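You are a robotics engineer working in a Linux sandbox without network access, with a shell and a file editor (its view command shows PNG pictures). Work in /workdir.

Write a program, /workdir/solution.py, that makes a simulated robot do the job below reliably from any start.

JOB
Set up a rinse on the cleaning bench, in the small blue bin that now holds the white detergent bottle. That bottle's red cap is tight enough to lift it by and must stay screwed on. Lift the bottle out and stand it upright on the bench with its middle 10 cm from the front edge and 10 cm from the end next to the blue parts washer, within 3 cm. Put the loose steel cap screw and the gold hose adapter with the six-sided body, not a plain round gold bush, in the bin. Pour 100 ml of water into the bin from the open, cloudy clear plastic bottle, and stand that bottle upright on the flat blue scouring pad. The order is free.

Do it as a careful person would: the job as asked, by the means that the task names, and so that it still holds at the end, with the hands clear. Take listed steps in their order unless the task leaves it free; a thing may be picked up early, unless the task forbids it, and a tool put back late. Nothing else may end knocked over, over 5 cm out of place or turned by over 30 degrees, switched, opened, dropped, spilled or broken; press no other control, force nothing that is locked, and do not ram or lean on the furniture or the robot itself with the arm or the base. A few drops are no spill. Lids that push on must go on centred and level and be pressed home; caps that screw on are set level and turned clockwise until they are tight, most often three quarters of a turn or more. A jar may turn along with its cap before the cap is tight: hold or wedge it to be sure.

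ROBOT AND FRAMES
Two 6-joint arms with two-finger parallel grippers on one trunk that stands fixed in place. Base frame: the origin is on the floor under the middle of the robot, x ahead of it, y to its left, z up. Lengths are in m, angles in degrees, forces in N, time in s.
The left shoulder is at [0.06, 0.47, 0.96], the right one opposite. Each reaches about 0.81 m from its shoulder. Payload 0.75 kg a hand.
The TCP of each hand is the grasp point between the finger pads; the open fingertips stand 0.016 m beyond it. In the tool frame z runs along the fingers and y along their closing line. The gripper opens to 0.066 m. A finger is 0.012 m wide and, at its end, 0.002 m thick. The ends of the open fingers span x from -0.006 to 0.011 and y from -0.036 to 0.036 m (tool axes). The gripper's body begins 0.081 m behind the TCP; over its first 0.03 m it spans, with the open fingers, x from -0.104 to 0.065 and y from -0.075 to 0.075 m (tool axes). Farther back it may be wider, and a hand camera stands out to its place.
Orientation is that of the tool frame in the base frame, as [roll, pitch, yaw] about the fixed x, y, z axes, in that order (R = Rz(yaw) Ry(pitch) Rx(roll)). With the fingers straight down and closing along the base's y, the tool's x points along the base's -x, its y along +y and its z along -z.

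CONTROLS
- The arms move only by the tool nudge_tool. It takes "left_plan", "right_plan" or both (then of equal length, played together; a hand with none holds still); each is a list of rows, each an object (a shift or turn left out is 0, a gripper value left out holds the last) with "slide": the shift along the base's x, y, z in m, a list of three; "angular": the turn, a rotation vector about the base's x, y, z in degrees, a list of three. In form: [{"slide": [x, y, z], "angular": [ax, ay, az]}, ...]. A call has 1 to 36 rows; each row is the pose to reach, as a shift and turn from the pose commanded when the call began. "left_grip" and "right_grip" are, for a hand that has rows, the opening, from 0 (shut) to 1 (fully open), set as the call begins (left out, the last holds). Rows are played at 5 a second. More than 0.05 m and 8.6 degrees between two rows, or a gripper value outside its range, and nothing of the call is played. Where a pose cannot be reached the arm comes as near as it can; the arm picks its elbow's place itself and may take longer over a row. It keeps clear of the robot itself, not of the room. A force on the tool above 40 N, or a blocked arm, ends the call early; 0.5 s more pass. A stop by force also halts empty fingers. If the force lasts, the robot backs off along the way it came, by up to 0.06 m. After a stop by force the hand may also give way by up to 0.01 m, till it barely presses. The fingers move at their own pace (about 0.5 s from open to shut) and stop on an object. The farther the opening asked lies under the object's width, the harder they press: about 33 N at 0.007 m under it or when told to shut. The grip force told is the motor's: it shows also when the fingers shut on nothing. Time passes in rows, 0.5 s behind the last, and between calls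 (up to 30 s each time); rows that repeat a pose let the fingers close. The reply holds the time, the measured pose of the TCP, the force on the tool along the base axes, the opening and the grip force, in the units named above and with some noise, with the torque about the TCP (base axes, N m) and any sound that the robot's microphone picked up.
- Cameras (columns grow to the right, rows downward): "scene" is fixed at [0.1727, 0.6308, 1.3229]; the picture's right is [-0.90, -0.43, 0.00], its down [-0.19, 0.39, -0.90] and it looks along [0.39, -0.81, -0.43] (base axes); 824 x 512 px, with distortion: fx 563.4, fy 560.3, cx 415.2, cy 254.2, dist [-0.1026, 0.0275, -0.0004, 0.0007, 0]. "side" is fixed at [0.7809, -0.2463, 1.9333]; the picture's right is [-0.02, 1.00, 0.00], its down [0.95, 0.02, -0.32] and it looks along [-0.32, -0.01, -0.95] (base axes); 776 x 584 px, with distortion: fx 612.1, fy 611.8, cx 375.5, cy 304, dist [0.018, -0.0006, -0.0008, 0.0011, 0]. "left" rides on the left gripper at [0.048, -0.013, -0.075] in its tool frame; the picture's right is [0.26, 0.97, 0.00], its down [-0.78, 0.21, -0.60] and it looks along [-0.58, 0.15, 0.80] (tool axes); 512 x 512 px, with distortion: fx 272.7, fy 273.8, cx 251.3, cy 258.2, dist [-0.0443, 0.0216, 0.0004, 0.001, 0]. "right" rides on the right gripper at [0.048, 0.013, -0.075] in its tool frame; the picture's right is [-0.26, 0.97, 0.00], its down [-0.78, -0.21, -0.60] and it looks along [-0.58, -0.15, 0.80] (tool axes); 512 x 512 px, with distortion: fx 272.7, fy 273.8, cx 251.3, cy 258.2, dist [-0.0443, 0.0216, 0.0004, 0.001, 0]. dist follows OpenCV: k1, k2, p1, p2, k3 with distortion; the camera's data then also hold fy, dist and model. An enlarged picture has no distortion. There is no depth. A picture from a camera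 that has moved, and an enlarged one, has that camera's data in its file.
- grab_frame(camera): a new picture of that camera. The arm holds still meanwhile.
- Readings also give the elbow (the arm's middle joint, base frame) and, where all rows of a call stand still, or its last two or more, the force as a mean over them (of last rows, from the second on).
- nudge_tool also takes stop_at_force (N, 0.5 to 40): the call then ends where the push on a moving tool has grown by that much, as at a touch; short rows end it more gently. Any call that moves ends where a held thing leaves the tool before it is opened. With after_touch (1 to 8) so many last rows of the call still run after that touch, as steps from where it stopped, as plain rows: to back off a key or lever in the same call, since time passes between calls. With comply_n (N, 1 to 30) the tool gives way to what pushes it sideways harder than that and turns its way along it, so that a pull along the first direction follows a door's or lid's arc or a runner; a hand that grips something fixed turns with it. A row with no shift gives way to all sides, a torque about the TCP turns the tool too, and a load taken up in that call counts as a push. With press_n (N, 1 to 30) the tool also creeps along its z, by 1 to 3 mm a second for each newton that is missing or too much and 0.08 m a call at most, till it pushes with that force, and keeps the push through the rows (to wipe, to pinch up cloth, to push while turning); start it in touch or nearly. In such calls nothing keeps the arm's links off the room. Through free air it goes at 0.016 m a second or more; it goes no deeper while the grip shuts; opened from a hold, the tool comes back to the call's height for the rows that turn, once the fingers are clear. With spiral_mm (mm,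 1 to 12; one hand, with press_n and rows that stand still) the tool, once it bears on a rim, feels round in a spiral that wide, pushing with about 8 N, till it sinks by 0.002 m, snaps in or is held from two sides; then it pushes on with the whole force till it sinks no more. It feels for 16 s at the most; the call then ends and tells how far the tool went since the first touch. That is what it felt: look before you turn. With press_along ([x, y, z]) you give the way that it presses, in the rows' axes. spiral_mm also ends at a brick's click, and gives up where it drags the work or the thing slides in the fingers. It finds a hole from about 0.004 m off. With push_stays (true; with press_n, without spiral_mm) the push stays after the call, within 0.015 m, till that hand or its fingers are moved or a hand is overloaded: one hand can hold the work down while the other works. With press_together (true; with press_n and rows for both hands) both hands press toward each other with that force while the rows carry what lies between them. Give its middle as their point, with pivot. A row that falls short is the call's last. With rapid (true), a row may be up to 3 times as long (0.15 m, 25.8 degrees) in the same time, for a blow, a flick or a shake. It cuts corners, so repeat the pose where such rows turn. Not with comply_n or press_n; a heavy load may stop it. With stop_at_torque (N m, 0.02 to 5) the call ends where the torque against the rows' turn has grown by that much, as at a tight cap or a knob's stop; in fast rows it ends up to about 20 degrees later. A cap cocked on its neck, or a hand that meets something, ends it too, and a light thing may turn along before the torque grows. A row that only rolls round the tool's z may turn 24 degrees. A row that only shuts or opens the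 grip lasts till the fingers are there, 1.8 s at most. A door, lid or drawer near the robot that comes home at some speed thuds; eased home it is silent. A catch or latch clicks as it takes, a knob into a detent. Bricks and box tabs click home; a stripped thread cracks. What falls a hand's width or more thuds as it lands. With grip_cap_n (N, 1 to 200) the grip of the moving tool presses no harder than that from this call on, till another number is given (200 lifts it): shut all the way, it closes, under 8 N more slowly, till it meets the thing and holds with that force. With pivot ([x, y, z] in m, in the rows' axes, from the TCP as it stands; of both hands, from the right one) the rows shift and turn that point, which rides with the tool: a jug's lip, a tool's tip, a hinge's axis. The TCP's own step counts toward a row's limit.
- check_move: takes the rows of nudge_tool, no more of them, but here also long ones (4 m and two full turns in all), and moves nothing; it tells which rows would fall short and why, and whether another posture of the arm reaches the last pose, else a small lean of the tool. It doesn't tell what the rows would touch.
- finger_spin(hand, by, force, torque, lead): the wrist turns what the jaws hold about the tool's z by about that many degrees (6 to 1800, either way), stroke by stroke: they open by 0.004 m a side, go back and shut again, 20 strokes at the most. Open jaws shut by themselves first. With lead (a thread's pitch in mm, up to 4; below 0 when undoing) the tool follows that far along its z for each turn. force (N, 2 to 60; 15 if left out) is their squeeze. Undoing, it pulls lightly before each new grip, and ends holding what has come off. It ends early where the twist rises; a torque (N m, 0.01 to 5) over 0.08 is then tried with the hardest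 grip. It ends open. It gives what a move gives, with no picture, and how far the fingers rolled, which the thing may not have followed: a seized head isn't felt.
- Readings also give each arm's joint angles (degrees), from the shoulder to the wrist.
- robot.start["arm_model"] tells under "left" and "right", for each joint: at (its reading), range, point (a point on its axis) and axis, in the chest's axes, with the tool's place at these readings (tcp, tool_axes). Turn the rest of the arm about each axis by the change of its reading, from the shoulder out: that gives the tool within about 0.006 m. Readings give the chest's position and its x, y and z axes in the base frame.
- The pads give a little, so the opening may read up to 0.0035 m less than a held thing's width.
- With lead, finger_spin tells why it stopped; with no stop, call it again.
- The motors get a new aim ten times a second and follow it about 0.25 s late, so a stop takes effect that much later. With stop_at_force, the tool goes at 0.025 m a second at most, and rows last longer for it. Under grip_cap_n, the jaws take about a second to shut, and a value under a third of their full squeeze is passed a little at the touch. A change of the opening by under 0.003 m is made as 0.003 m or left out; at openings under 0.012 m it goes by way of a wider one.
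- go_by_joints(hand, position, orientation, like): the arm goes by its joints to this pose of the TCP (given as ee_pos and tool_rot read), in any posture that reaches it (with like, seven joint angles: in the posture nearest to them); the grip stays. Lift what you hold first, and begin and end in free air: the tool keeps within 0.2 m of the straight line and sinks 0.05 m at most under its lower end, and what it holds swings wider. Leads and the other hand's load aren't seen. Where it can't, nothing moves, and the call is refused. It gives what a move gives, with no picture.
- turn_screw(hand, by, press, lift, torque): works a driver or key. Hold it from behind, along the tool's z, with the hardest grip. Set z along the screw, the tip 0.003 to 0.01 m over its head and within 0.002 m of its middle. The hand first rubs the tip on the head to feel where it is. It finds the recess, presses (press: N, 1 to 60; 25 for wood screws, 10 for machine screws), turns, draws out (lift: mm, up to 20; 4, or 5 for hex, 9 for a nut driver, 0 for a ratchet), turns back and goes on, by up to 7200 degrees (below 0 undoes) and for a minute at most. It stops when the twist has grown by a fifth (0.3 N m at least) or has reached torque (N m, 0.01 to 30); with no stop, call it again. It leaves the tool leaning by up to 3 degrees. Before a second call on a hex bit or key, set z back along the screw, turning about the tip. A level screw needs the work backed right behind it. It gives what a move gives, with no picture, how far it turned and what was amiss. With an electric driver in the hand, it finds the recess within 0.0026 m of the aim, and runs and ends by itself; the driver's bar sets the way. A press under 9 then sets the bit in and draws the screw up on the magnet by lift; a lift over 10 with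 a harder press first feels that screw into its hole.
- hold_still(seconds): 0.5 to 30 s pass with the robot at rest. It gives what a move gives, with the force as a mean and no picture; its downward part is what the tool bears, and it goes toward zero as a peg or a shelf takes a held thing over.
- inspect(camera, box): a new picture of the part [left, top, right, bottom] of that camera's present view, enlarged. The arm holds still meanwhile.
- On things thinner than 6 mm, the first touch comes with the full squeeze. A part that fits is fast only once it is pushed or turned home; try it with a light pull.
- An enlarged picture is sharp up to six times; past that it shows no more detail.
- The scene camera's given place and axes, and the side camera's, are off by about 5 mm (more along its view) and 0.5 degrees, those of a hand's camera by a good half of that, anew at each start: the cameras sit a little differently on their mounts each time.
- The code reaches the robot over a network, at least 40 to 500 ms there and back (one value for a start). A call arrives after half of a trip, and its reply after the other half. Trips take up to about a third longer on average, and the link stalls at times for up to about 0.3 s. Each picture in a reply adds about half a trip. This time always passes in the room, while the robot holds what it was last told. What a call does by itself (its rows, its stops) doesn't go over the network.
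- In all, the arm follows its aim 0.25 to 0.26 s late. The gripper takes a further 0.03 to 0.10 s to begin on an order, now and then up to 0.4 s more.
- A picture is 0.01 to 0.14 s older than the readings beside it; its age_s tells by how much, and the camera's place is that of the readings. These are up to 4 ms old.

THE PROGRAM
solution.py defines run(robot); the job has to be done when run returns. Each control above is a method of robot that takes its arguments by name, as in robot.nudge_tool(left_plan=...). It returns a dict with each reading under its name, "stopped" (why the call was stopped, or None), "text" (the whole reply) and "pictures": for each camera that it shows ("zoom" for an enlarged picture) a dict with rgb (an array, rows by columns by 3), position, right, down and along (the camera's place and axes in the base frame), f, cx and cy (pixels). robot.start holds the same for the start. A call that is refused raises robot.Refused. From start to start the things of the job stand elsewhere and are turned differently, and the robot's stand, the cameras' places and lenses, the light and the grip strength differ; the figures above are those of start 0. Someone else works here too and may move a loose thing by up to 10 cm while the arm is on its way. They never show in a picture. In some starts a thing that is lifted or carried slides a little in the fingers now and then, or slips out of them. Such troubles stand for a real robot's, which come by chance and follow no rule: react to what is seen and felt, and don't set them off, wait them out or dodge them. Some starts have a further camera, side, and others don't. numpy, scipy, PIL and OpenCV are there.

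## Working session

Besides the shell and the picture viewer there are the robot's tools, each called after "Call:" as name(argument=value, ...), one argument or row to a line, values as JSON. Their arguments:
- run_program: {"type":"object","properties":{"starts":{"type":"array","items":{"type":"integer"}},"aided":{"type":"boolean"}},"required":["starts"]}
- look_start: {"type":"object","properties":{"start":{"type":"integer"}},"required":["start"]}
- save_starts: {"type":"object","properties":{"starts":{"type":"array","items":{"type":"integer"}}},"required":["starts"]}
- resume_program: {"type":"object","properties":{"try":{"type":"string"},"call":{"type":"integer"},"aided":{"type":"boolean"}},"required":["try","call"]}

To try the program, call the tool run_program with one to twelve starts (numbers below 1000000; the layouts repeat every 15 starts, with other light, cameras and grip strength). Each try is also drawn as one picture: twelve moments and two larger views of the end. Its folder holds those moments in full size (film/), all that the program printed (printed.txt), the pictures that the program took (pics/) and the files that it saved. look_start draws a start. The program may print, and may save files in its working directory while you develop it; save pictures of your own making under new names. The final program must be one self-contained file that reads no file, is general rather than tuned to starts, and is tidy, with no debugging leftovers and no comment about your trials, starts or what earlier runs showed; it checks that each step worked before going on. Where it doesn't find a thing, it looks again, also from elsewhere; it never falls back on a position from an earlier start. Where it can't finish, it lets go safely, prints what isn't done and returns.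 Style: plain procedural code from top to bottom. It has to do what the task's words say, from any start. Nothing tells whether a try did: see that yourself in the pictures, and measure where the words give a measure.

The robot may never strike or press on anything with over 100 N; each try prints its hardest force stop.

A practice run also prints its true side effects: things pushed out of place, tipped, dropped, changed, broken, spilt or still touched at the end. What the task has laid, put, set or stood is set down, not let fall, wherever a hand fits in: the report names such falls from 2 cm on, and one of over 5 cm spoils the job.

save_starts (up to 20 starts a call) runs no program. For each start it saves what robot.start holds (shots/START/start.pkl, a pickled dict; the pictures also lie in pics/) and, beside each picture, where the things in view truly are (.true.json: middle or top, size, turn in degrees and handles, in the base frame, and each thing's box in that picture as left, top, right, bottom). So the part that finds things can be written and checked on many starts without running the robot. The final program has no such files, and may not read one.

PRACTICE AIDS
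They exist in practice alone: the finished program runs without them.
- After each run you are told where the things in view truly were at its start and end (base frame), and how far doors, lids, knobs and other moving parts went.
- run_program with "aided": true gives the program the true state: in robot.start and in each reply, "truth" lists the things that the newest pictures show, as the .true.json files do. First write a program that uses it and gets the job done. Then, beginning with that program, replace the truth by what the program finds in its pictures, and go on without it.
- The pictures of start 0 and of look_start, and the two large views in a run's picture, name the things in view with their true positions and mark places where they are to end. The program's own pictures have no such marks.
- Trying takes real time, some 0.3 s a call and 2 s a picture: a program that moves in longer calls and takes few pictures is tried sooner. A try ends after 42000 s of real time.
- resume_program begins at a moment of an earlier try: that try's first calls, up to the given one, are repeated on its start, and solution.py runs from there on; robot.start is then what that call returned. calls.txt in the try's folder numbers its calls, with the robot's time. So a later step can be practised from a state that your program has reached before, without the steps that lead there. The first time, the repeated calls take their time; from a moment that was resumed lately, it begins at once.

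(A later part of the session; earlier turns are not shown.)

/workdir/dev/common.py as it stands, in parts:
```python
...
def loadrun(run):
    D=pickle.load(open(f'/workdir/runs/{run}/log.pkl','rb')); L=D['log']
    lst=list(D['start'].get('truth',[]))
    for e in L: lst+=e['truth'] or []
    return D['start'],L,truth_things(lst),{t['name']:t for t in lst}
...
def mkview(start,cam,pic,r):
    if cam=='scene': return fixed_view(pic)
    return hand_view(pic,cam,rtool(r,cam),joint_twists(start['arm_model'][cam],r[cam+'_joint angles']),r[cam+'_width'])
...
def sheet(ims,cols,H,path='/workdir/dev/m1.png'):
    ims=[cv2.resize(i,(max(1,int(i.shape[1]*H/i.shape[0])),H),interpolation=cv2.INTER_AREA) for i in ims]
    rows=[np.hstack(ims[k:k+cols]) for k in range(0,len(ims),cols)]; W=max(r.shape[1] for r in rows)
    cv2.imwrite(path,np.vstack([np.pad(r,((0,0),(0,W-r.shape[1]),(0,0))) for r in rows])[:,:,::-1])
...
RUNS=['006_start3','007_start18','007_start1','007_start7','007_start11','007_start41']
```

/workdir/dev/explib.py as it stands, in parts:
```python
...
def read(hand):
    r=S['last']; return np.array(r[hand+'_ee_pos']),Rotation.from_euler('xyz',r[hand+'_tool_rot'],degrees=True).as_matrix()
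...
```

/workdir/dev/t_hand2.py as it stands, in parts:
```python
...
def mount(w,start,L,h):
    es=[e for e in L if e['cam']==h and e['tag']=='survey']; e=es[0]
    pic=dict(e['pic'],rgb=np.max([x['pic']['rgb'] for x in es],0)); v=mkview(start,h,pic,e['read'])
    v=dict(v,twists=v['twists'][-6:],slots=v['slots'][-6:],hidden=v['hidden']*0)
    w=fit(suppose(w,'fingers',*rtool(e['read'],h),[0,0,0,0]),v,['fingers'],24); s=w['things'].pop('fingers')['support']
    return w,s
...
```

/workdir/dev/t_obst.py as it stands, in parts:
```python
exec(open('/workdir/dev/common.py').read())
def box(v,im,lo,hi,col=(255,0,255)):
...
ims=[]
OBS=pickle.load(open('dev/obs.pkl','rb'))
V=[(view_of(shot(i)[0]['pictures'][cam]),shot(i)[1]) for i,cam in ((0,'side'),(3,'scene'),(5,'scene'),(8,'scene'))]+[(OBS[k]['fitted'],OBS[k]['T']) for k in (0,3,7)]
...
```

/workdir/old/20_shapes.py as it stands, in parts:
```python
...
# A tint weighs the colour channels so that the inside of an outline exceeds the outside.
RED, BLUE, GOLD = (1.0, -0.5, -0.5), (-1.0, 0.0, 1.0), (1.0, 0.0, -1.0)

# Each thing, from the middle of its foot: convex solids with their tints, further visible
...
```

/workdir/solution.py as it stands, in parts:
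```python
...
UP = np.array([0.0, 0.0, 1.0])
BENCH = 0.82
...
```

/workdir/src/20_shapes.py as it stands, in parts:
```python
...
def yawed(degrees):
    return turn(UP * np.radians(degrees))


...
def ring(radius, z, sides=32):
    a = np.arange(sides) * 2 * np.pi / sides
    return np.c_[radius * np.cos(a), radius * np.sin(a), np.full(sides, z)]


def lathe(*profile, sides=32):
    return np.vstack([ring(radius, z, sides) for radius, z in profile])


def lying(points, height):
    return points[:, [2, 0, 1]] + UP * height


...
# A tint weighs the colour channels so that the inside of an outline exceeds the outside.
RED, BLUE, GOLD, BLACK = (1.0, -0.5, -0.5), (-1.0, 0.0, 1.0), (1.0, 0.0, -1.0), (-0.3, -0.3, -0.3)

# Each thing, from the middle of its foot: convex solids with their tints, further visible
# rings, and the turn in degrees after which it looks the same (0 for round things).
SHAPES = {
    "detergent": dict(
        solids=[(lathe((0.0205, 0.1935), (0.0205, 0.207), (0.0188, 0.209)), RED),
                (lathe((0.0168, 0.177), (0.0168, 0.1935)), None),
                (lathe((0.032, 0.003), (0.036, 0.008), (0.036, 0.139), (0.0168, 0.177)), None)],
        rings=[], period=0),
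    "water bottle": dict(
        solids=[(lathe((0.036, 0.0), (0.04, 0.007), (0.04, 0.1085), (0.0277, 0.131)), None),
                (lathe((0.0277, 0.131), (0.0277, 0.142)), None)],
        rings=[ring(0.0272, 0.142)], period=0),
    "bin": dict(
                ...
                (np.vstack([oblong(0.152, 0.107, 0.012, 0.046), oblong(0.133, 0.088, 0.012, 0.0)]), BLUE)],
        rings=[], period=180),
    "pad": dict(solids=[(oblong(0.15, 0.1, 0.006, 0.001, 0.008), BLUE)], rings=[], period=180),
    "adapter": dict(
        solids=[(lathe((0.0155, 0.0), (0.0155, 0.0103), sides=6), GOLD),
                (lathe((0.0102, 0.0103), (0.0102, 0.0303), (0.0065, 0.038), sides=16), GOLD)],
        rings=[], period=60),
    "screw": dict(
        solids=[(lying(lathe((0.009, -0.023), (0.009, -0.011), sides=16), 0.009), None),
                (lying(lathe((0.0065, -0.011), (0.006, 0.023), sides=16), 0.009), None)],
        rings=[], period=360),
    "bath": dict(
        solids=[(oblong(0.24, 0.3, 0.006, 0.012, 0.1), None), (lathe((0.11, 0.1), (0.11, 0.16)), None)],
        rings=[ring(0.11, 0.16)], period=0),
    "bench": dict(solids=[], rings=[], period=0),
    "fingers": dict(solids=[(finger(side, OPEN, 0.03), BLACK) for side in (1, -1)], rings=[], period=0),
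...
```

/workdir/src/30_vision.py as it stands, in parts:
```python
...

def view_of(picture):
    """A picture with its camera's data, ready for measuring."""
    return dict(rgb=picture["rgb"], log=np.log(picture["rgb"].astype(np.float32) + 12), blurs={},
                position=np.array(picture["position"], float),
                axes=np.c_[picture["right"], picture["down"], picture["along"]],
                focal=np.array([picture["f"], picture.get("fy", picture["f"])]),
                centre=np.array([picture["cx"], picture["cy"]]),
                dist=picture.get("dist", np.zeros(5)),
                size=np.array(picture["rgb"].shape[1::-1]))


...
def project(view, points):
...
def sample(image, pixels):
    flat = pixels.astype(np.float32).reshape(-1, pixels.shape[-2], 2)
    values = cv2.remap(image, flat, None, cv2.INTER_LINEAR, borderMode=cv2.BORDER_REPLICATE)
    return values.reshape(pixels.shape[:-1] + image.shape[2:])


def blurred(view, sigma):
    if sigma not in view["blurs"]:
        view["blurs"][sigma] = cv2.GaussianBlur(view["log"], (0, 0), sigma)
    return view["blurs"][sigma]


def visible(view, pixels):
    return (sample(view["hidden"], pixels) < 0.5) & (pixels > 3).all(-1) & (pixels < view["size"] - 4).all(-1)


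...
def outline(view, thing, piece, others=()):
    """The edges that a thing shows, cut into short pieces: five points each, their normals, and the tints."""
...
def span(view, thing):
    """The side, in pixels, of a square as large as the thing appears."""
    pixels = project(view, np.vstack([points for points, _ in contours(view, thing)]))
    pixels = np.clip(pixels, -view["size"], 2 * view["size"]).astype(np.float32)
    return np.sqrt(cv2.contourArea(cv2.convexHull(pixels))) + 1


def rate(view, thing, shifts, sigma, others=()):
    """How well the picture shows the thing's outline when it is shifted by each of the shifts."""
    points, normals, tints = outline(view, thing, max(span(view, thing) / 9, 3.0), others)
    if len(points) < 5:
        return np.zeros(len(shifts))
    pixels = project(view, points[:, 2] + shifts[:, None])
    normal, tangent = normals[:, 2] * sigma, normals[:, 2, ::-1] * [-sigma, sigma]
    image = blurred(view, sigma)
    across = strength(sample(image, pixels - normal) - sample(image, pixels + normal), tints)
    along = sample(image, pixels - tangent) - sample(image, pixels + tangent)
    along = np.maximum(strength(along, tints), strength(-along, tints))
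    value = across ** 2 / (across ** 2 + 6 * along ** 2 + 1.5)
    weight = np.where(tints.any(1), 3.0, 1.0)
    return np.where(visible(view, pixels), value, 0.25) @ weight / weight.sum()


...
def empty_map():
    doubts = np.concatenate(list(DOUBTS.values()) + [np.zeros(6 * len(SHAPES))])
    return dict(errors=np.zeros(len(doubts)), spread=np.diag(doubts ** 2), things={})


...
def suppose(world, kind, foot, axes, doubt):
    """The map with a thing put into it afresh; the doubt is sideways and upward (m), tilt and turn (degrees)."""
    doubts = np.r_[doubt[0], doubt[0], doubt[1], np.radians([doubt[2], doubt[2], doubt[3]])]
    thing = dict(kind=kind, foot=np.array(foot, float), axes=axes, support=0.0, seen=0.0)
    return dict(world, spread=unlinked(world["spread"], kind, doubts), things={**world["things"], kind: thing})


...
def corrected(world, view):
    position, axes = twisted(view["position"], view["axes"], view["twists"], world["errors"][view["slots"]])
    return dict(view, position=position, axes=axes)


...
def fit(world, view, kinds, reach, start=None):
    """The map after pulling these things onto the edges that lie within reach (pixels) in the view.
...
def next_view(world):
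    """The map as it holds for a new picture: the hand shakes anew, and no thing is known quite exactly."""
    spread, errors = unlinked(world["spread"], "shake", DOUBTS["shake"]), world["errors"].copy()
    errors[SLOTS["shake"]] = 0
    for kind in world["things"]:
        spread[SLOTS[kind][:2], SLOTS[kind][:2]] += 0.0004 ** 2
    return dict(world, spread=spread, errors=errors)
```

View /workdir/dev/m1.png

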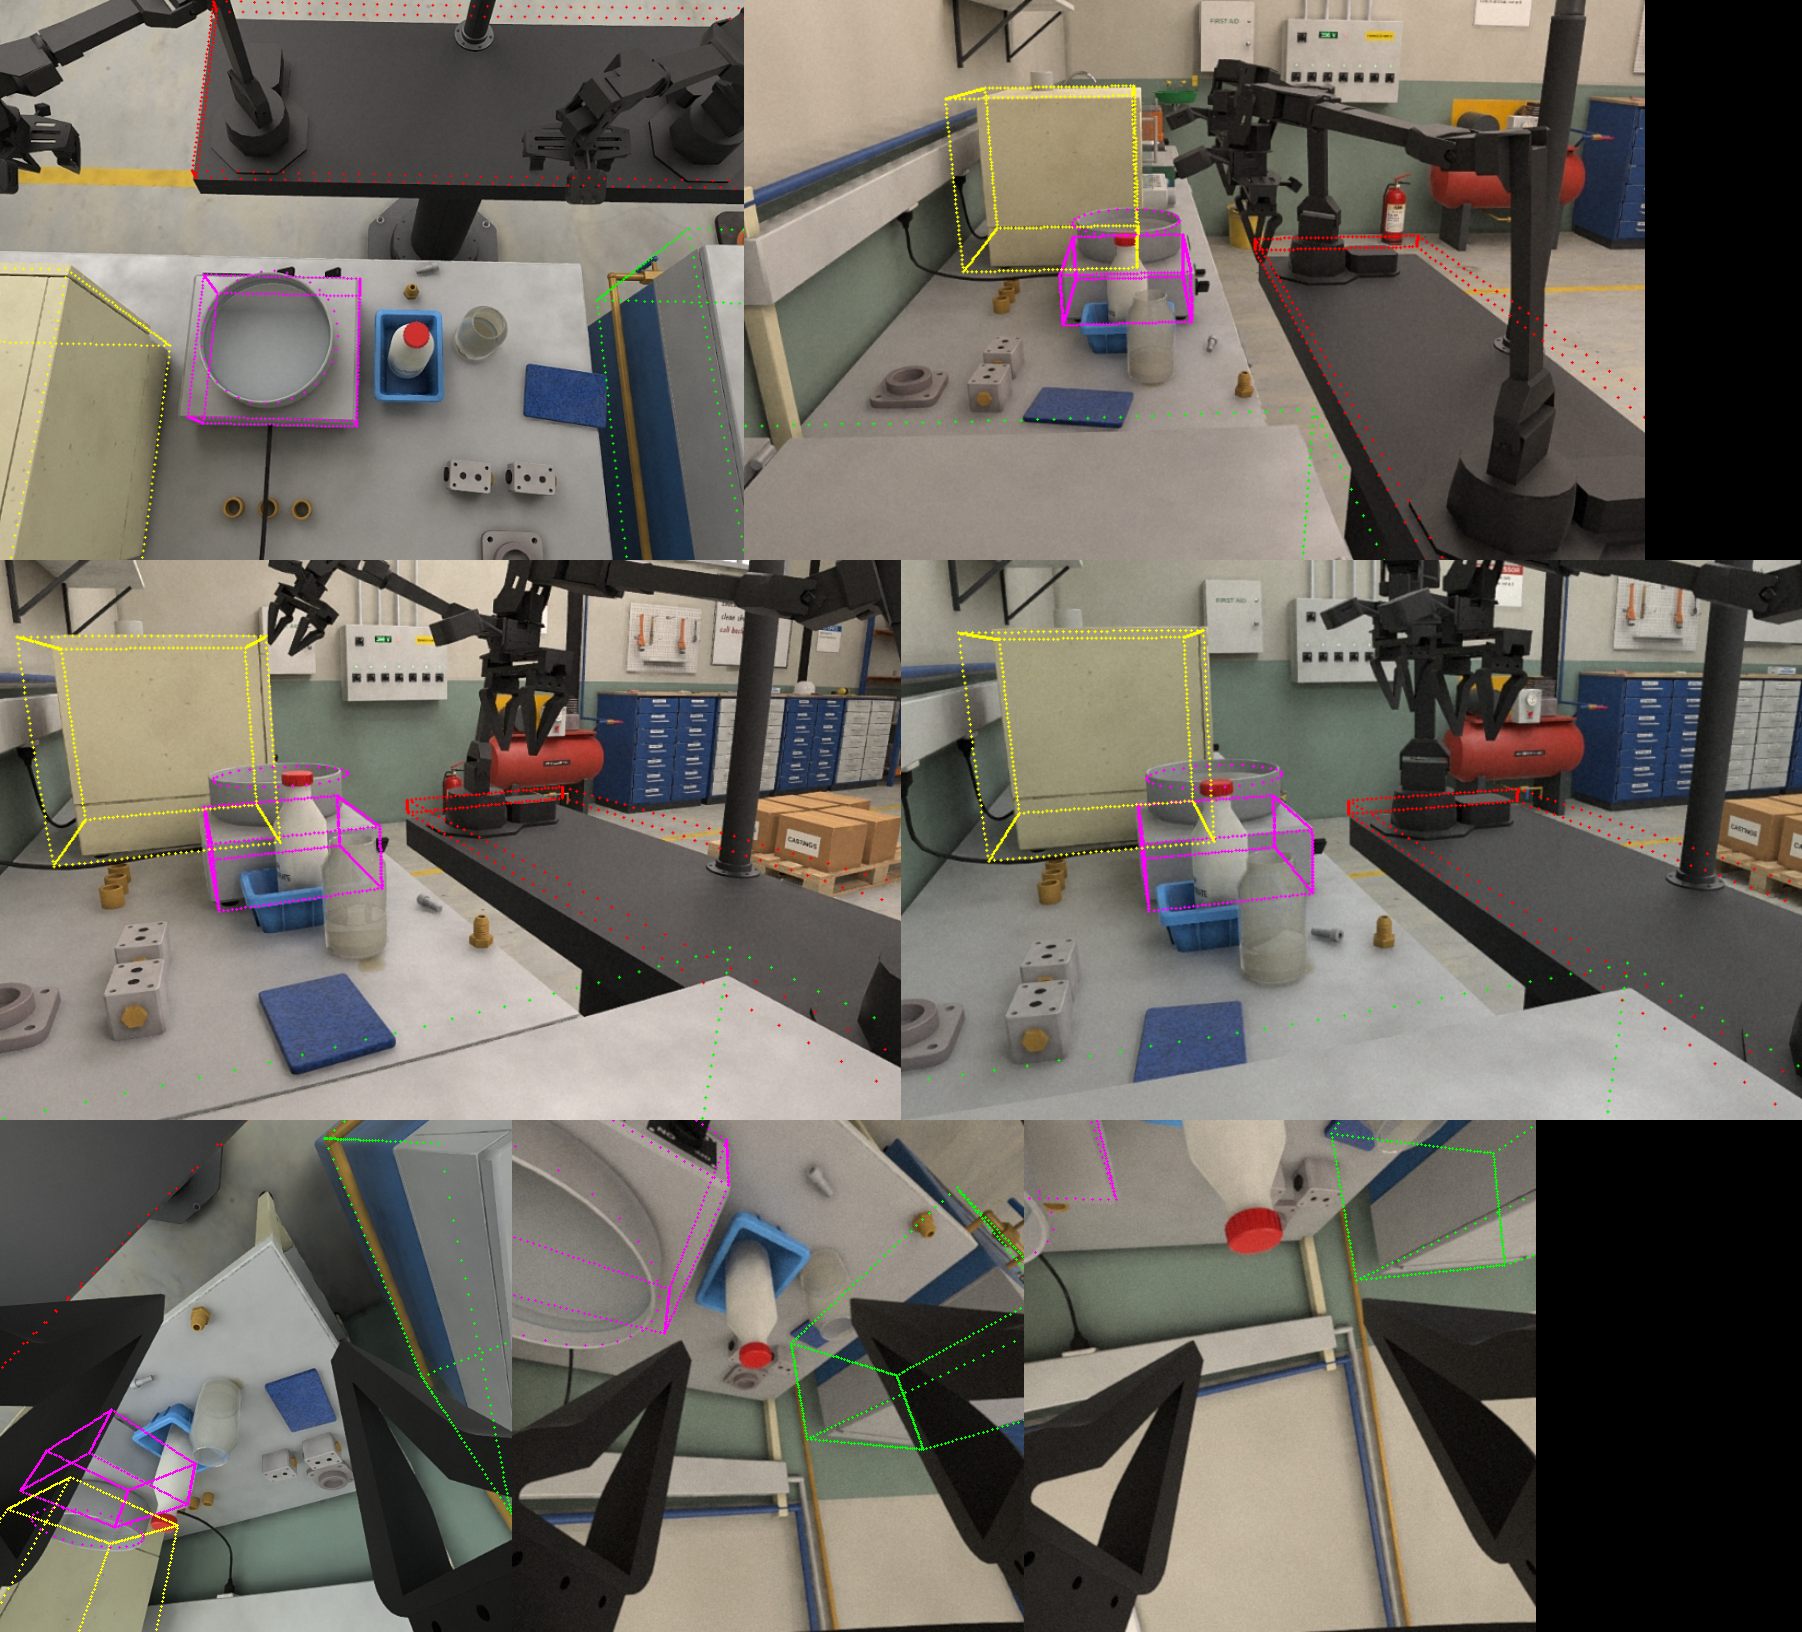

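```bash
cd /workdir; python - <<'E'
s=open('src/20_shapes.py').read()
a=s.index('    "bath": dict('); b=s.index('    "bench": dict(')
s=s[:a]+s[b:]
s=s.replace('''RED, BLUE, GOLD, BLACK = (1.0, -0.5, -0.5), (-1.0, 0.0, 1.0), (1.0, 0.0, -1.0), (-0.3, -0.3, -0.3)''','''RED, BLUE, GOLD = (1.0, -0.5, -0.5), (-1.0, 0.0, 1.0), (1.0, 0.0, -1.0)
BLACK, BRIGHT = (-0.3, -0.3, -0.3), (1.5, 1.5, 1.5)''')
s=s.replace('''lying(lathe((0.009, -0.023), (0.009, -0.011), sides=16), 0.009), None)''','''lying(lathe((0.0088, -0.023), (0.0088, -0.011), sides=16), 0.009), BRIGHT)''').replace('''lying(lathe((0.0065, -0.011), (0.006, 0.023), sides=16), 0.009), None)''','''lying(lathe((0.0058, -0.011), (0.0055, 0.022), sides=16), 0.008), BRIGHT)''')
s=s.replace('lathe((0.0102, 0.0103), (0.0102, 0.0303), (0.0065, 0.038), sides=16)','lathe((0.0098, 0.0103), (0.0098, 0.0295), (0.0062, 0.0375), sides=16)')
s=s.replace("rings=[], period=0),\n    \"water","rings=[], period=0, radius=0.036),\n    \"water").replace("rings=[ring(0.0272, 0.142)], period=0)","rings=[ring(0.0272, 0.142)], period=0, radius=0.04)")
s=s.replace("        rings=[], period=180),\n    \"pad\"","        rings=[], period=180, radius=0.05),\n    \"pad\"").replace("BLUE)], rings=[], period=180)","BLUE)], rings=[], period=180, radius=0.045)").replace("period=60)","period=60, radius=0.013)").replace("period=360)","period=360, radius=0.008)")
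s=s.replace('''# rings, and the turn in degrees after which it looks the same (0 for round things).''','''# rings, the turn in degrees after which it looks the same (0 for round things), and the radius
# that it covers on the bench at the least.''')
open('src/20_shapes.py','w').write(s)
E
cat > src/35_find.py <<'E'


def grid(low, high, step):
    counts = np.maximum(np.ceil((np.array(high) - low) / step), 1).astype(int)
    axes = [a + (np.arange(n) + 0.5) * (b - a) / n for a, b, n in zip(low, high, counts)]
    return np.stack(np.meshgrid(*axes, indexing="ij"), -1).reshape(-1, len(axes))


def blur_for(view, thing):
    return float(2 ** np.clip(np.round(np.log2(span(view, thing) / 40)), 0, 3))


def faces(view, point):
    return (point - view["position"]) @ view["axes"][:, 2] > 0.03 and np.abs(project(view, point) / view["size"] - 0.5).max() < 0.8


def search(world, views, kind, low, high):
    """Look for a thing standing on the bench within a rectangle. Returns the map with the best find, and its score."""
    period = SHAPES[kind]["period"]
    others = [thing for thing in world["things"].values() if thing["kind"] not in (kind, "bench")]
    apart = [thing for thing in others if {kind, thing["kind"]} not in TOGETHER]
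    cameras = [corrected(world, view) for view in views]
    tiles = grid(low, high, 0.09)
    half = tiles[0] - low
    trials = []
    for tile, yaw in itertools.product(tiles, np.arange(0, period or 1, 10 if period == 180 else 20)):
        thing = dict(kind=kind, foot=np.r_[tile, BENCH], axes=yawed(yaw))
        facing = [(view, blur_for(view, thing)) for view in cameras if faces(view, thing["foot"] + 0.02 * UP)]
        if not facing:
            continue
        step = np.mean([1.6 * blur * np.linalg.norm(thing["foot"] - view["position"]) / view["focal"][0] for view, blur in facing])
        shifts = grid(np.r_[-half, 0], np.r_[half, 0], step)
        scores = sum(rate(view, thing, shifts, blur, others) - HIDDEN for view, blur in facing)
        for other in apart:
            gap = np.linalg.norm((thing["foot"] + shifts - other["foot"])[:, :2], axis=1)
            scores[gap < SHAPES[kind]["radius"] + SHAPES[other["kind"]]["radius"]] = -1
        trials.append((scores.max(), thing["foot"] + shifts[scores.argmax()], thing["axes"]))
    finds, tried = [(world, 0.0)], []
    for _, foot, axes in sorted(trials, key=lambda trial: -trial[0]):
        if len(tried) < 6 and sum(np.linalg.norm(foot - earlier) < 0.012 for earlier in tried) < 2:
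            tried.append(foot)
            trial, scores = suppose(world, kind, foot, axes, [0.03, 0.0005, 0.1, 10 * bool(period)]), []
            for view in [view for view, camera in zip(views, cameras) if faces(camera, foot + 0.02 * UP)]:
                trial = fit(next_view(trial), view, [kind], max(4 * blur_for(view, trial["things"][kind]), 6))
                scores.append(likeness(trial, view, kind))
            finds.append((trial, np.mean(sorted(scores + [HIDDEN] * len(views))[-(len(views) + 1) // 2 if len(views) > 2 else -len(views):])))
    return max(finds, key=lambda find: find[1])


def likeness(world, view, kind):
    """How much the picture looks like the thing where the map has it, from 0 to 1."""
    camera, thing = corrected(world, view), world["things"][kind]
    return float(rate(camera, thing, np.zeros((1, 3)), max(blur_for(camera, thing) / 2, 1.0), world["things"].values())[0])
E
python - <<'E'
s=open('/workdir/src/30_vision.py').read()
s=s.replace("return np.zeros(len(shifts))","return np.full(len(shifts), HIDDEN)").replace("value, 0.25) @","value, HIDDEN) @")
s=s.replace('''def view_of(picture):''','''HIDDEN = 0.25


def view_of(picture):''',1)
open('/workdir/src/30_vision.py','w').write(s)
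s=open('/workdir/src/20_shapes.py').read()
s+='''TOGETHER = [{"bin", "detergent"}, {"pad", "water bottle"}]
'''
open('/workdir/src/20_shapes.py','w').write(s)
E
cat > dev/t_search.py <<'E'
exec(open('/workdir/dev/t_hand2.py').read().split("if __name__")[0])
LOW,HIGH=np.array([0.26,-0.28]),np.array([0.8,0.35])
for run in RUNS:
    start,L,T,_=loadrun(run); w0=empty_map()
    for h in ('left','right'): w0,s=mount(w0,start,L,h)
    for i in (2,3,5,7):
        e=L[i]; v=mkview(start,e['cam'],e['pic'],e['read']); w=w0; out=''; t0=time.time()
        for k in ('detergent','bin','pad','adapter','water bottle','screw'):
            if k=='bin' and 'detergent' in w['things']: f=w['things']['detergent']['foot'][:2]; lo,hi=f-0.045,f+0.045
            else: lo,hi=LOW,HIGH
            n,sc=search(w,[v],k,lo,hi); d=(n['things'][k]['foot']-T[k]['foot'])[:2]*1000; good=np.linalg.norm(d)<40
            out+=' | %s %.2f (%d,%d)%s'%(k[:3],sc,*d,'' if good else ' BAD')
            if good: w=n
        print(run[4:],i,out,'%.0fs'%(time.time()-t0),flush=True)
E
timeout 570 python dev/t_search.py
```

```text
start3 2  | det 0.79 (23,9) | bin 0.57 (17,14) | pad 0.73 (15,17) | ada 0.82 (12,7) | wat 0.63 (17,13) | scr 0.62 (320,234) BAD 9s
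start3 3  | det 0.67 (16,8) | bin 0.44 (16,10) | pad 0.93 (15,11) | ada 0.85 (10,6) | wat 0.62 (16,10) | scr 0.53 (317,221) BAD 9s
start3 5  | det 0.87 (1,3) | bin 0.87 (2,4) | pad 0.45 (-213,160) BAD | ada 0.81 (-1,3) | wat 0.56 (215,-37) BAD | scr 0.63 (-29,408) BAD 9s
start3 7  | det 0.93 (7,-1) | bin 0.88 (6,-2) | pad 0.49 (9,5) | ada 0.84 (5,0) | wat 0.48 (203,-42) BAD | scr 0.67 (129,-86) BAD 11s
start18 2  | det 0.78 (22,11) | bin 0.56 (14,9) | pad 0.70 (10,10) | ada 0.81 (8,4) | wat 0.66 (12,7) | scr 0.58 (314,220) BAD 9s
start18 3  | det 0.66 (15,9) | bin 0.43 (10,5) | pad 0.94 (11,7) | ada 0.86 (7,4) | wat 0.65 (11,8) | scr 0.52 (313,219) BAD 9s
start18 5  | det 0.88 (-1,4) | bin 0.86 (0,6) | pad 0.46 (-216,161) BAD | ada 0.79 (-4,4) | wat 0.56 (212,-33) BAD | scr 0.63 (95,-48) BAD 8s
start18 7  | det 0.93 (8,-1) | bin 0.90 (8,-4) | pad 0.48 (13,3) | ada 0.84 (10,1) | wat 0.52 (203,-47) BAD | scr 0.62 (134,-88) BAD 10s
start1 2  | det 0.81 (6,-4) | bin 0.90 (6,-3) | pad 0.54 (5,0) | ada 0.73 (6,-6) | wat 0.62 (2,-3) | scr 0.68 (-210,377) BAD 8s
start1 3  | det 0.81 (9,-3) | bin 0.90 (9,-3) | pad 0.56 (9,-2) | ada 0.75 (9,-7) | wat 0.57 (4,-4) | scr 0.61 (-26,375) BAD 9s
start1 5  | det 0.82 (14,1) | bin 0.72 (7,1) | pad 0.53 (19,6) | ada 0.76 (9,5) | wat 0.62 (8,1) | scr 0.61 (-30,-174) BAD 9s
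start1 7  | det 0.80 (8,3) | bin 0.62 (5,1) | pad 0.54 (23,8) | ada 0.78 (7,7) | wat 0.63 (8,4) | scr 0.62 (-54,-244) BAD 11s
start7 2  | det 0.74 (-2,-2) | bin 0.57 (-1,-2) | pad 0.88 (9,-9) | ada 0.82 (1,-4) | wat 0.72 (0,-8) | scr 0.64 (147,403) BAD 9s
start7 3  | det 0.53 (-10,3) | bin 0.55 (-7,-8) | pad 0.90 (6,-14) | ada 0.82 (0,-6) | wat 0.66 (0,-7) | scr 0.63 (390,42) BAD 8s
start7 5  | det 0.91 (4,8) | bin 0.92 (3,5) | pad 0.60 (11,7) | ada 0.78 (9,11) | wat 0.43 (234,-52) BAD | scr 0.64 (476,157) BAD 9s
start7 7  | det 0.92 (0,6) | bin 0.92 (-1,6) | pad 0.71 (6,6) | ada 0.86 (4,12) | wat 0.59 (140,-58) BAD | scr 0.66 (470,166) BAD 11s
start11 2  | det 0.79 (31,32) BAD | bin 0.70 (38,26) BAD | pad 0.72 (36,31) BAD | ada 0.78 (32,11) | wat 0.66 (26,21) | scr 0.66 (133,-161) BAD 11s
start11 3  | det 0.58 (7,52) BAD | bin 0.57 (29,21) | pad 0.77 (30,22) | ada 0.79 (26,9) | wat 0.62 (26,14) | scr 0.47 (224,410) BAD 10s
start11 5  | det 0.84 (0,3) | bin 0.91 (-2,4) | pad 0.57 (2,9) | ada 0.79 (0,6) | wat 0.54 (194,-91) BAD | scr 0.60 (79,-120) BAD 9s
start11 7  | det 0.56 (-11,2) | bin 0.96 (-8,-1) | pad 0.61 (0,4) | ada 0.85 (-3,3) | wat 0.60 (-2,1) | scr 0.61 (281,246) BAD 11s
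start41 2  | det 0.80 (32,29) BAD | bin 0.70 (40,29) BAD | pad 0.66 (35,32) BAD | ada 0.82 (33,12) | wat 0.64 (27,23) | scr 0.63 (139,-177) BAD 11s
start41 3  | det 0.65 (25,29) | bin 0.66 (31,18) | pad 0.77 (29,18) | ada 0.78 (26,6) | wat 0.63 (25,13) | scr 0.55 (412,105) BAD 9s
start41 5  | det 0.76 (-2,4) | bin 0.92 (-2,4) | pad 0.56 (-1,9) | ada 0.80 (-2,5) | wat 0.62 (-3,5) | scr 0.60 (80,-124) BAD 9s
start41 7  | det 0.47 (-7,3) | bin 0.96 (-6,3) | pad 0.59 (-3,8) | ada 0.86 (-5,3) | wat 0.58 (-5,3) | scr 0.25 (234,190) BAD 11s
```

```bash
cd /workdir; cat > dev/t_screw.py <<'E'
exec(open('/workdir/dev/common.py').read())
OBS=pickle.load(open('dev/obs.pkl','rb'))
def prep(c): return dict(c,log=np.log(c['rgb'].astype(np.float32)+12),blurs={})
def feats(view,thing,shifts,others):
    points,normals,_=outline(view,thing,max(span(view,thing)/6,2.5),others)
    if len(points)<5: return np.zeros((3,len(shifts)))
    mm=view['focal'][0]/np.linalg.norm(thing['foot']-view['position'])/1000
    px=project(view,points[:,2]+shifts[:,None]); n=normals[:,2]
    sg=float(2**np.clip(np.round(np.log2(1.2*mm)),0,3)); im=blurred(view,sg)
    core,halo,far=[sample(im,px+n*mm*d) for d in (-5,0.5,12)]
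    vis=visible(view,px+n*mm*12)&visible(view,px)
    depth=(np.minimum(core.mean(-1),far.mean(-1))-halo.mean(-1))
    ref=np.median(far,1,keepdims=True)
    rough=np.abs(far-ref).mean(-1)+0.5*np.abs((core-ref)-(core-ref).mean(-1,keepdims=True)).sum(-1)
    v1=np.clip(depth/0.06,-0.5,1); v2=np.clip(depth/(0.04+rough),-0.5,1); v3=np.clip(depth/0.05,-0.5,1)-np.clip(rough/0.15,0,1)
    return np.array([np.where(vis,v,0).mean(1) for v in (v1,v2,v3)])
for run in RUNS:
    V=[o for o in OBS if o['run']==run and o['i'] in (2,3,4,5,6,7)]; T=V[0]['T']; others=[t for k,t in T.items() if k not in('screw','bench')]
    cams=[prep(o['fitted']) for o in V]; lo,hi=np.array([0.26,-0.28]),np.array([0.8,0.35]); tiles=grid(lo,hi,0.09); half=tiles[0]-lo; sh=grid(np.r_[-half,0],np.r_[half,0],0.003)
    S=[];P=[]; t0=time.time()
    for tile,yaw in itertools.product(tiles,range(0,180,15)):
        th=dict(kind='screw',foot=np.r_[tile,BENCH],axes=yawed(yaw))
        S.append([feats(c,th,sh,others) if faces(c,th['foot']) else np.zeros((3,len(sh))) for c in cams]); P.append(th['foot']+sh)
    S=np.concatenate(S,-1); P=np.vstack(P); d=np.linalg.norm(P-T['screw']['foot'],axis=1); S=np.concatenate([S,S.mean(0,keepdims=True)])
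    print(run,'%.0fs'%(time.time()-t0))
    for f in range(3): print('  ',' | '.join('%.2f/%.2f'%(s[f][d<0.008].max(),s[f][d>0.03].max()) for s in S))
E
timeout 570 python dev/t_screw.py
```

```text
006_start3 21s
   0.30/0.61 | 0.79/0.81 | 0.75/0.87 | 0.70/0.92 | 0.86/0.77 | 0.75/0.65 | 0.62/0.27
   0.30/0.37 | 0.73/0.41 | 0.66/0.55 | 0.58/0.69 | 0.80/0.69 | 0.63/0.60 | 0.55/0.17
   0.25/0.29 | 0.54/0.20 | 0.33/0.37 | 0.30/0.63 | 0.43/0.58 | 0.27/0.50 | 0.27/0.04
007_start18 20s
   0.26/0.69 | 0.74/0.89 | 0.57/0.62 | 0.64/0.99 | 0.86/0.78 | 0.72/0.79 | 0.57/0.20
   0.26/0.43 | 0.70/0.48 | 0.53/0.37 | 0.59/0.74 | 0.74/0.73 | 0.63/0.62 | 0.51/0.15
   0.18/0.25 | 0.42/0.20 | 0.10/0.16 | 0.20/0.52 | 0.44/0.63 | 0.24/0.56 | 0.20/0.00
007_start1 19s
   0.25/0.83 | 0.32/0.71 | 0.35/0.66 | 0.49/0.57 | 0.50/0.91 | 0.57/0.61 | 0.33/0.27
   0.24/0.40 | 0.22/0.43 | 0.30/0.49 | 0.48/0.39 | 0.49/0.72 | 0.54/0.42 | 0.29/0.23
   -0.11/0.18 | -0.12/0.14 | -0.01/0.31 | 0.25/0.16 | 0.29/0.09 | 0.35/0.15 | -0.02/0.07
007_start7 20s
   0.00/0.90 | 0.59/1.00 | 0.14/0.51 | 0.61/0.60 | 0.75/0.70 | 0.62/1.00 | 0.43/0.32
   0.00/0.53 | 0.44/0.47 | 0.11/0.34 | 0.57/0.47 | 0.62/0.60 | 0.65/0.82 | 0.38/0.23
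   0.00/0.18 | -0.02/0.23 | 0.07/0.13 | 0.31/0.19 | 0.29/0.25 | 0.18/0.54 | 0.09/0.09
007_start11 20s
   0.69/0.58 | 0.71/0.62 | 0.71/0.59 | 0.62/0.91 | 0.80/0.77 | 0.63/1.00 | 0.62/0.32
   0.63/0.38 | 0.56/0.45 | 0.52/0.52 | 0.62/0.70 | 0.70/0.54 | 0.61/0.76 | 0.57/0.28
   0.38/0.13 | 0.31/0.17 | 0.22/0.44 | 0.35/0.38 | 0.43/0.39 | 0.22/0.37 | 0.27/0.07
007_start41 19s
   0.75/0.70 | 0.71/0.60 | 0.73/0.68 | 0.77/0.88 | 0.79/0.78 | 0.72/0.74 | 0.65/0.33
   0.67/0.40 | 0.56/0.47 | 0.59/0.46 | 0.75/0.64 | 0.72/0.77 | 0.70/0.64 | 0.59/0.31
   0.39/0.10 | 0.29/0.21 | 0.29/0.34 | 0.51/0.46 | 0.43/0.62 | 0.36/0.41 | 0.31/0.07
```

```bash
cd /workdir; python - <<'E'
s=open('dev/t_screw.py').read()
s=s.replace("lo,hi=np.array([0.26,-0.28]),np.array([0.8,0.35])","c0=T['bench']['foot'][:2]; lo,hi=c0+[0.01,-0.45],c0+[0.36,-0.02]")
s=s.replace("for run in RUNS:","ims=[]\nfor run in RUNS:").replace("for f in range(3): print","for f in (1,): print")
s+='''    for c,s in zip(cams,S):
        p=project(c,P[np.where(d>0.03,s[1],-1).argmax()]+UP*.008).astype(int); im=np.pad(c['rgb'],((60,60),(60,60),(0,0)))[p[1]+20:p[1]+100,p[0]+20:p[0]+100]
        if im.shape[:2]!=(80,80): im=np.zeros((80,80,3),np.uint8)
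        im=cv2.resize(im,(200,200),interpolation=cv2.INTER_CUBIC); cv2.circle(im,(100,100),3,(255,0,0),-1); ims.append(im)
sheet(ims,6,200)
'''
open('dev/t_screw2.py','w').write(s)
E
timeout 570 python dev/t_screw2.py
```

```text
006_start3 8s
   0.30/0.75 | 0.76/0.60 | 0.64/0.91 | 0.73/0.70 | 0.80/0.82 | 0.74/0.70 | 0.60/0.17
007_start18 8s
   0.28/0.73 | 0.74/0.79 | 0.57/0.85 | 0.71/0.77 | 0.79/0.64 | 0.68/0.70 | 0.57/0.23
007_start1 8s
   0.24/0.37 | 0.22/0.33 | 0.34/0.59 | 0.59/0.31 | 0.52/0.50 | 0.65/0.51 | 0.31/0.13
007_start7 7s
   0.00/0.54 | 0.39/0.42 | 0.14/0.45 | 0.60/0.82 | 0.68/0.45 | 0.57/0.93 | 0.38/0.28
007_start11 8s
   0.66/0.47 | 0.64/0.58 | 0.65/0.59 | 0.60/0.21 | 0.75/0.78 | 0.61/0.48 | 0.62/0.27
007_start41 7s
   0.70/0.59 | 0.62/0.60 | 0.68/0.65 | 0.74/0.27 | 0.76/0.76 | 0.60/0.34 | 0.65/0.27
```

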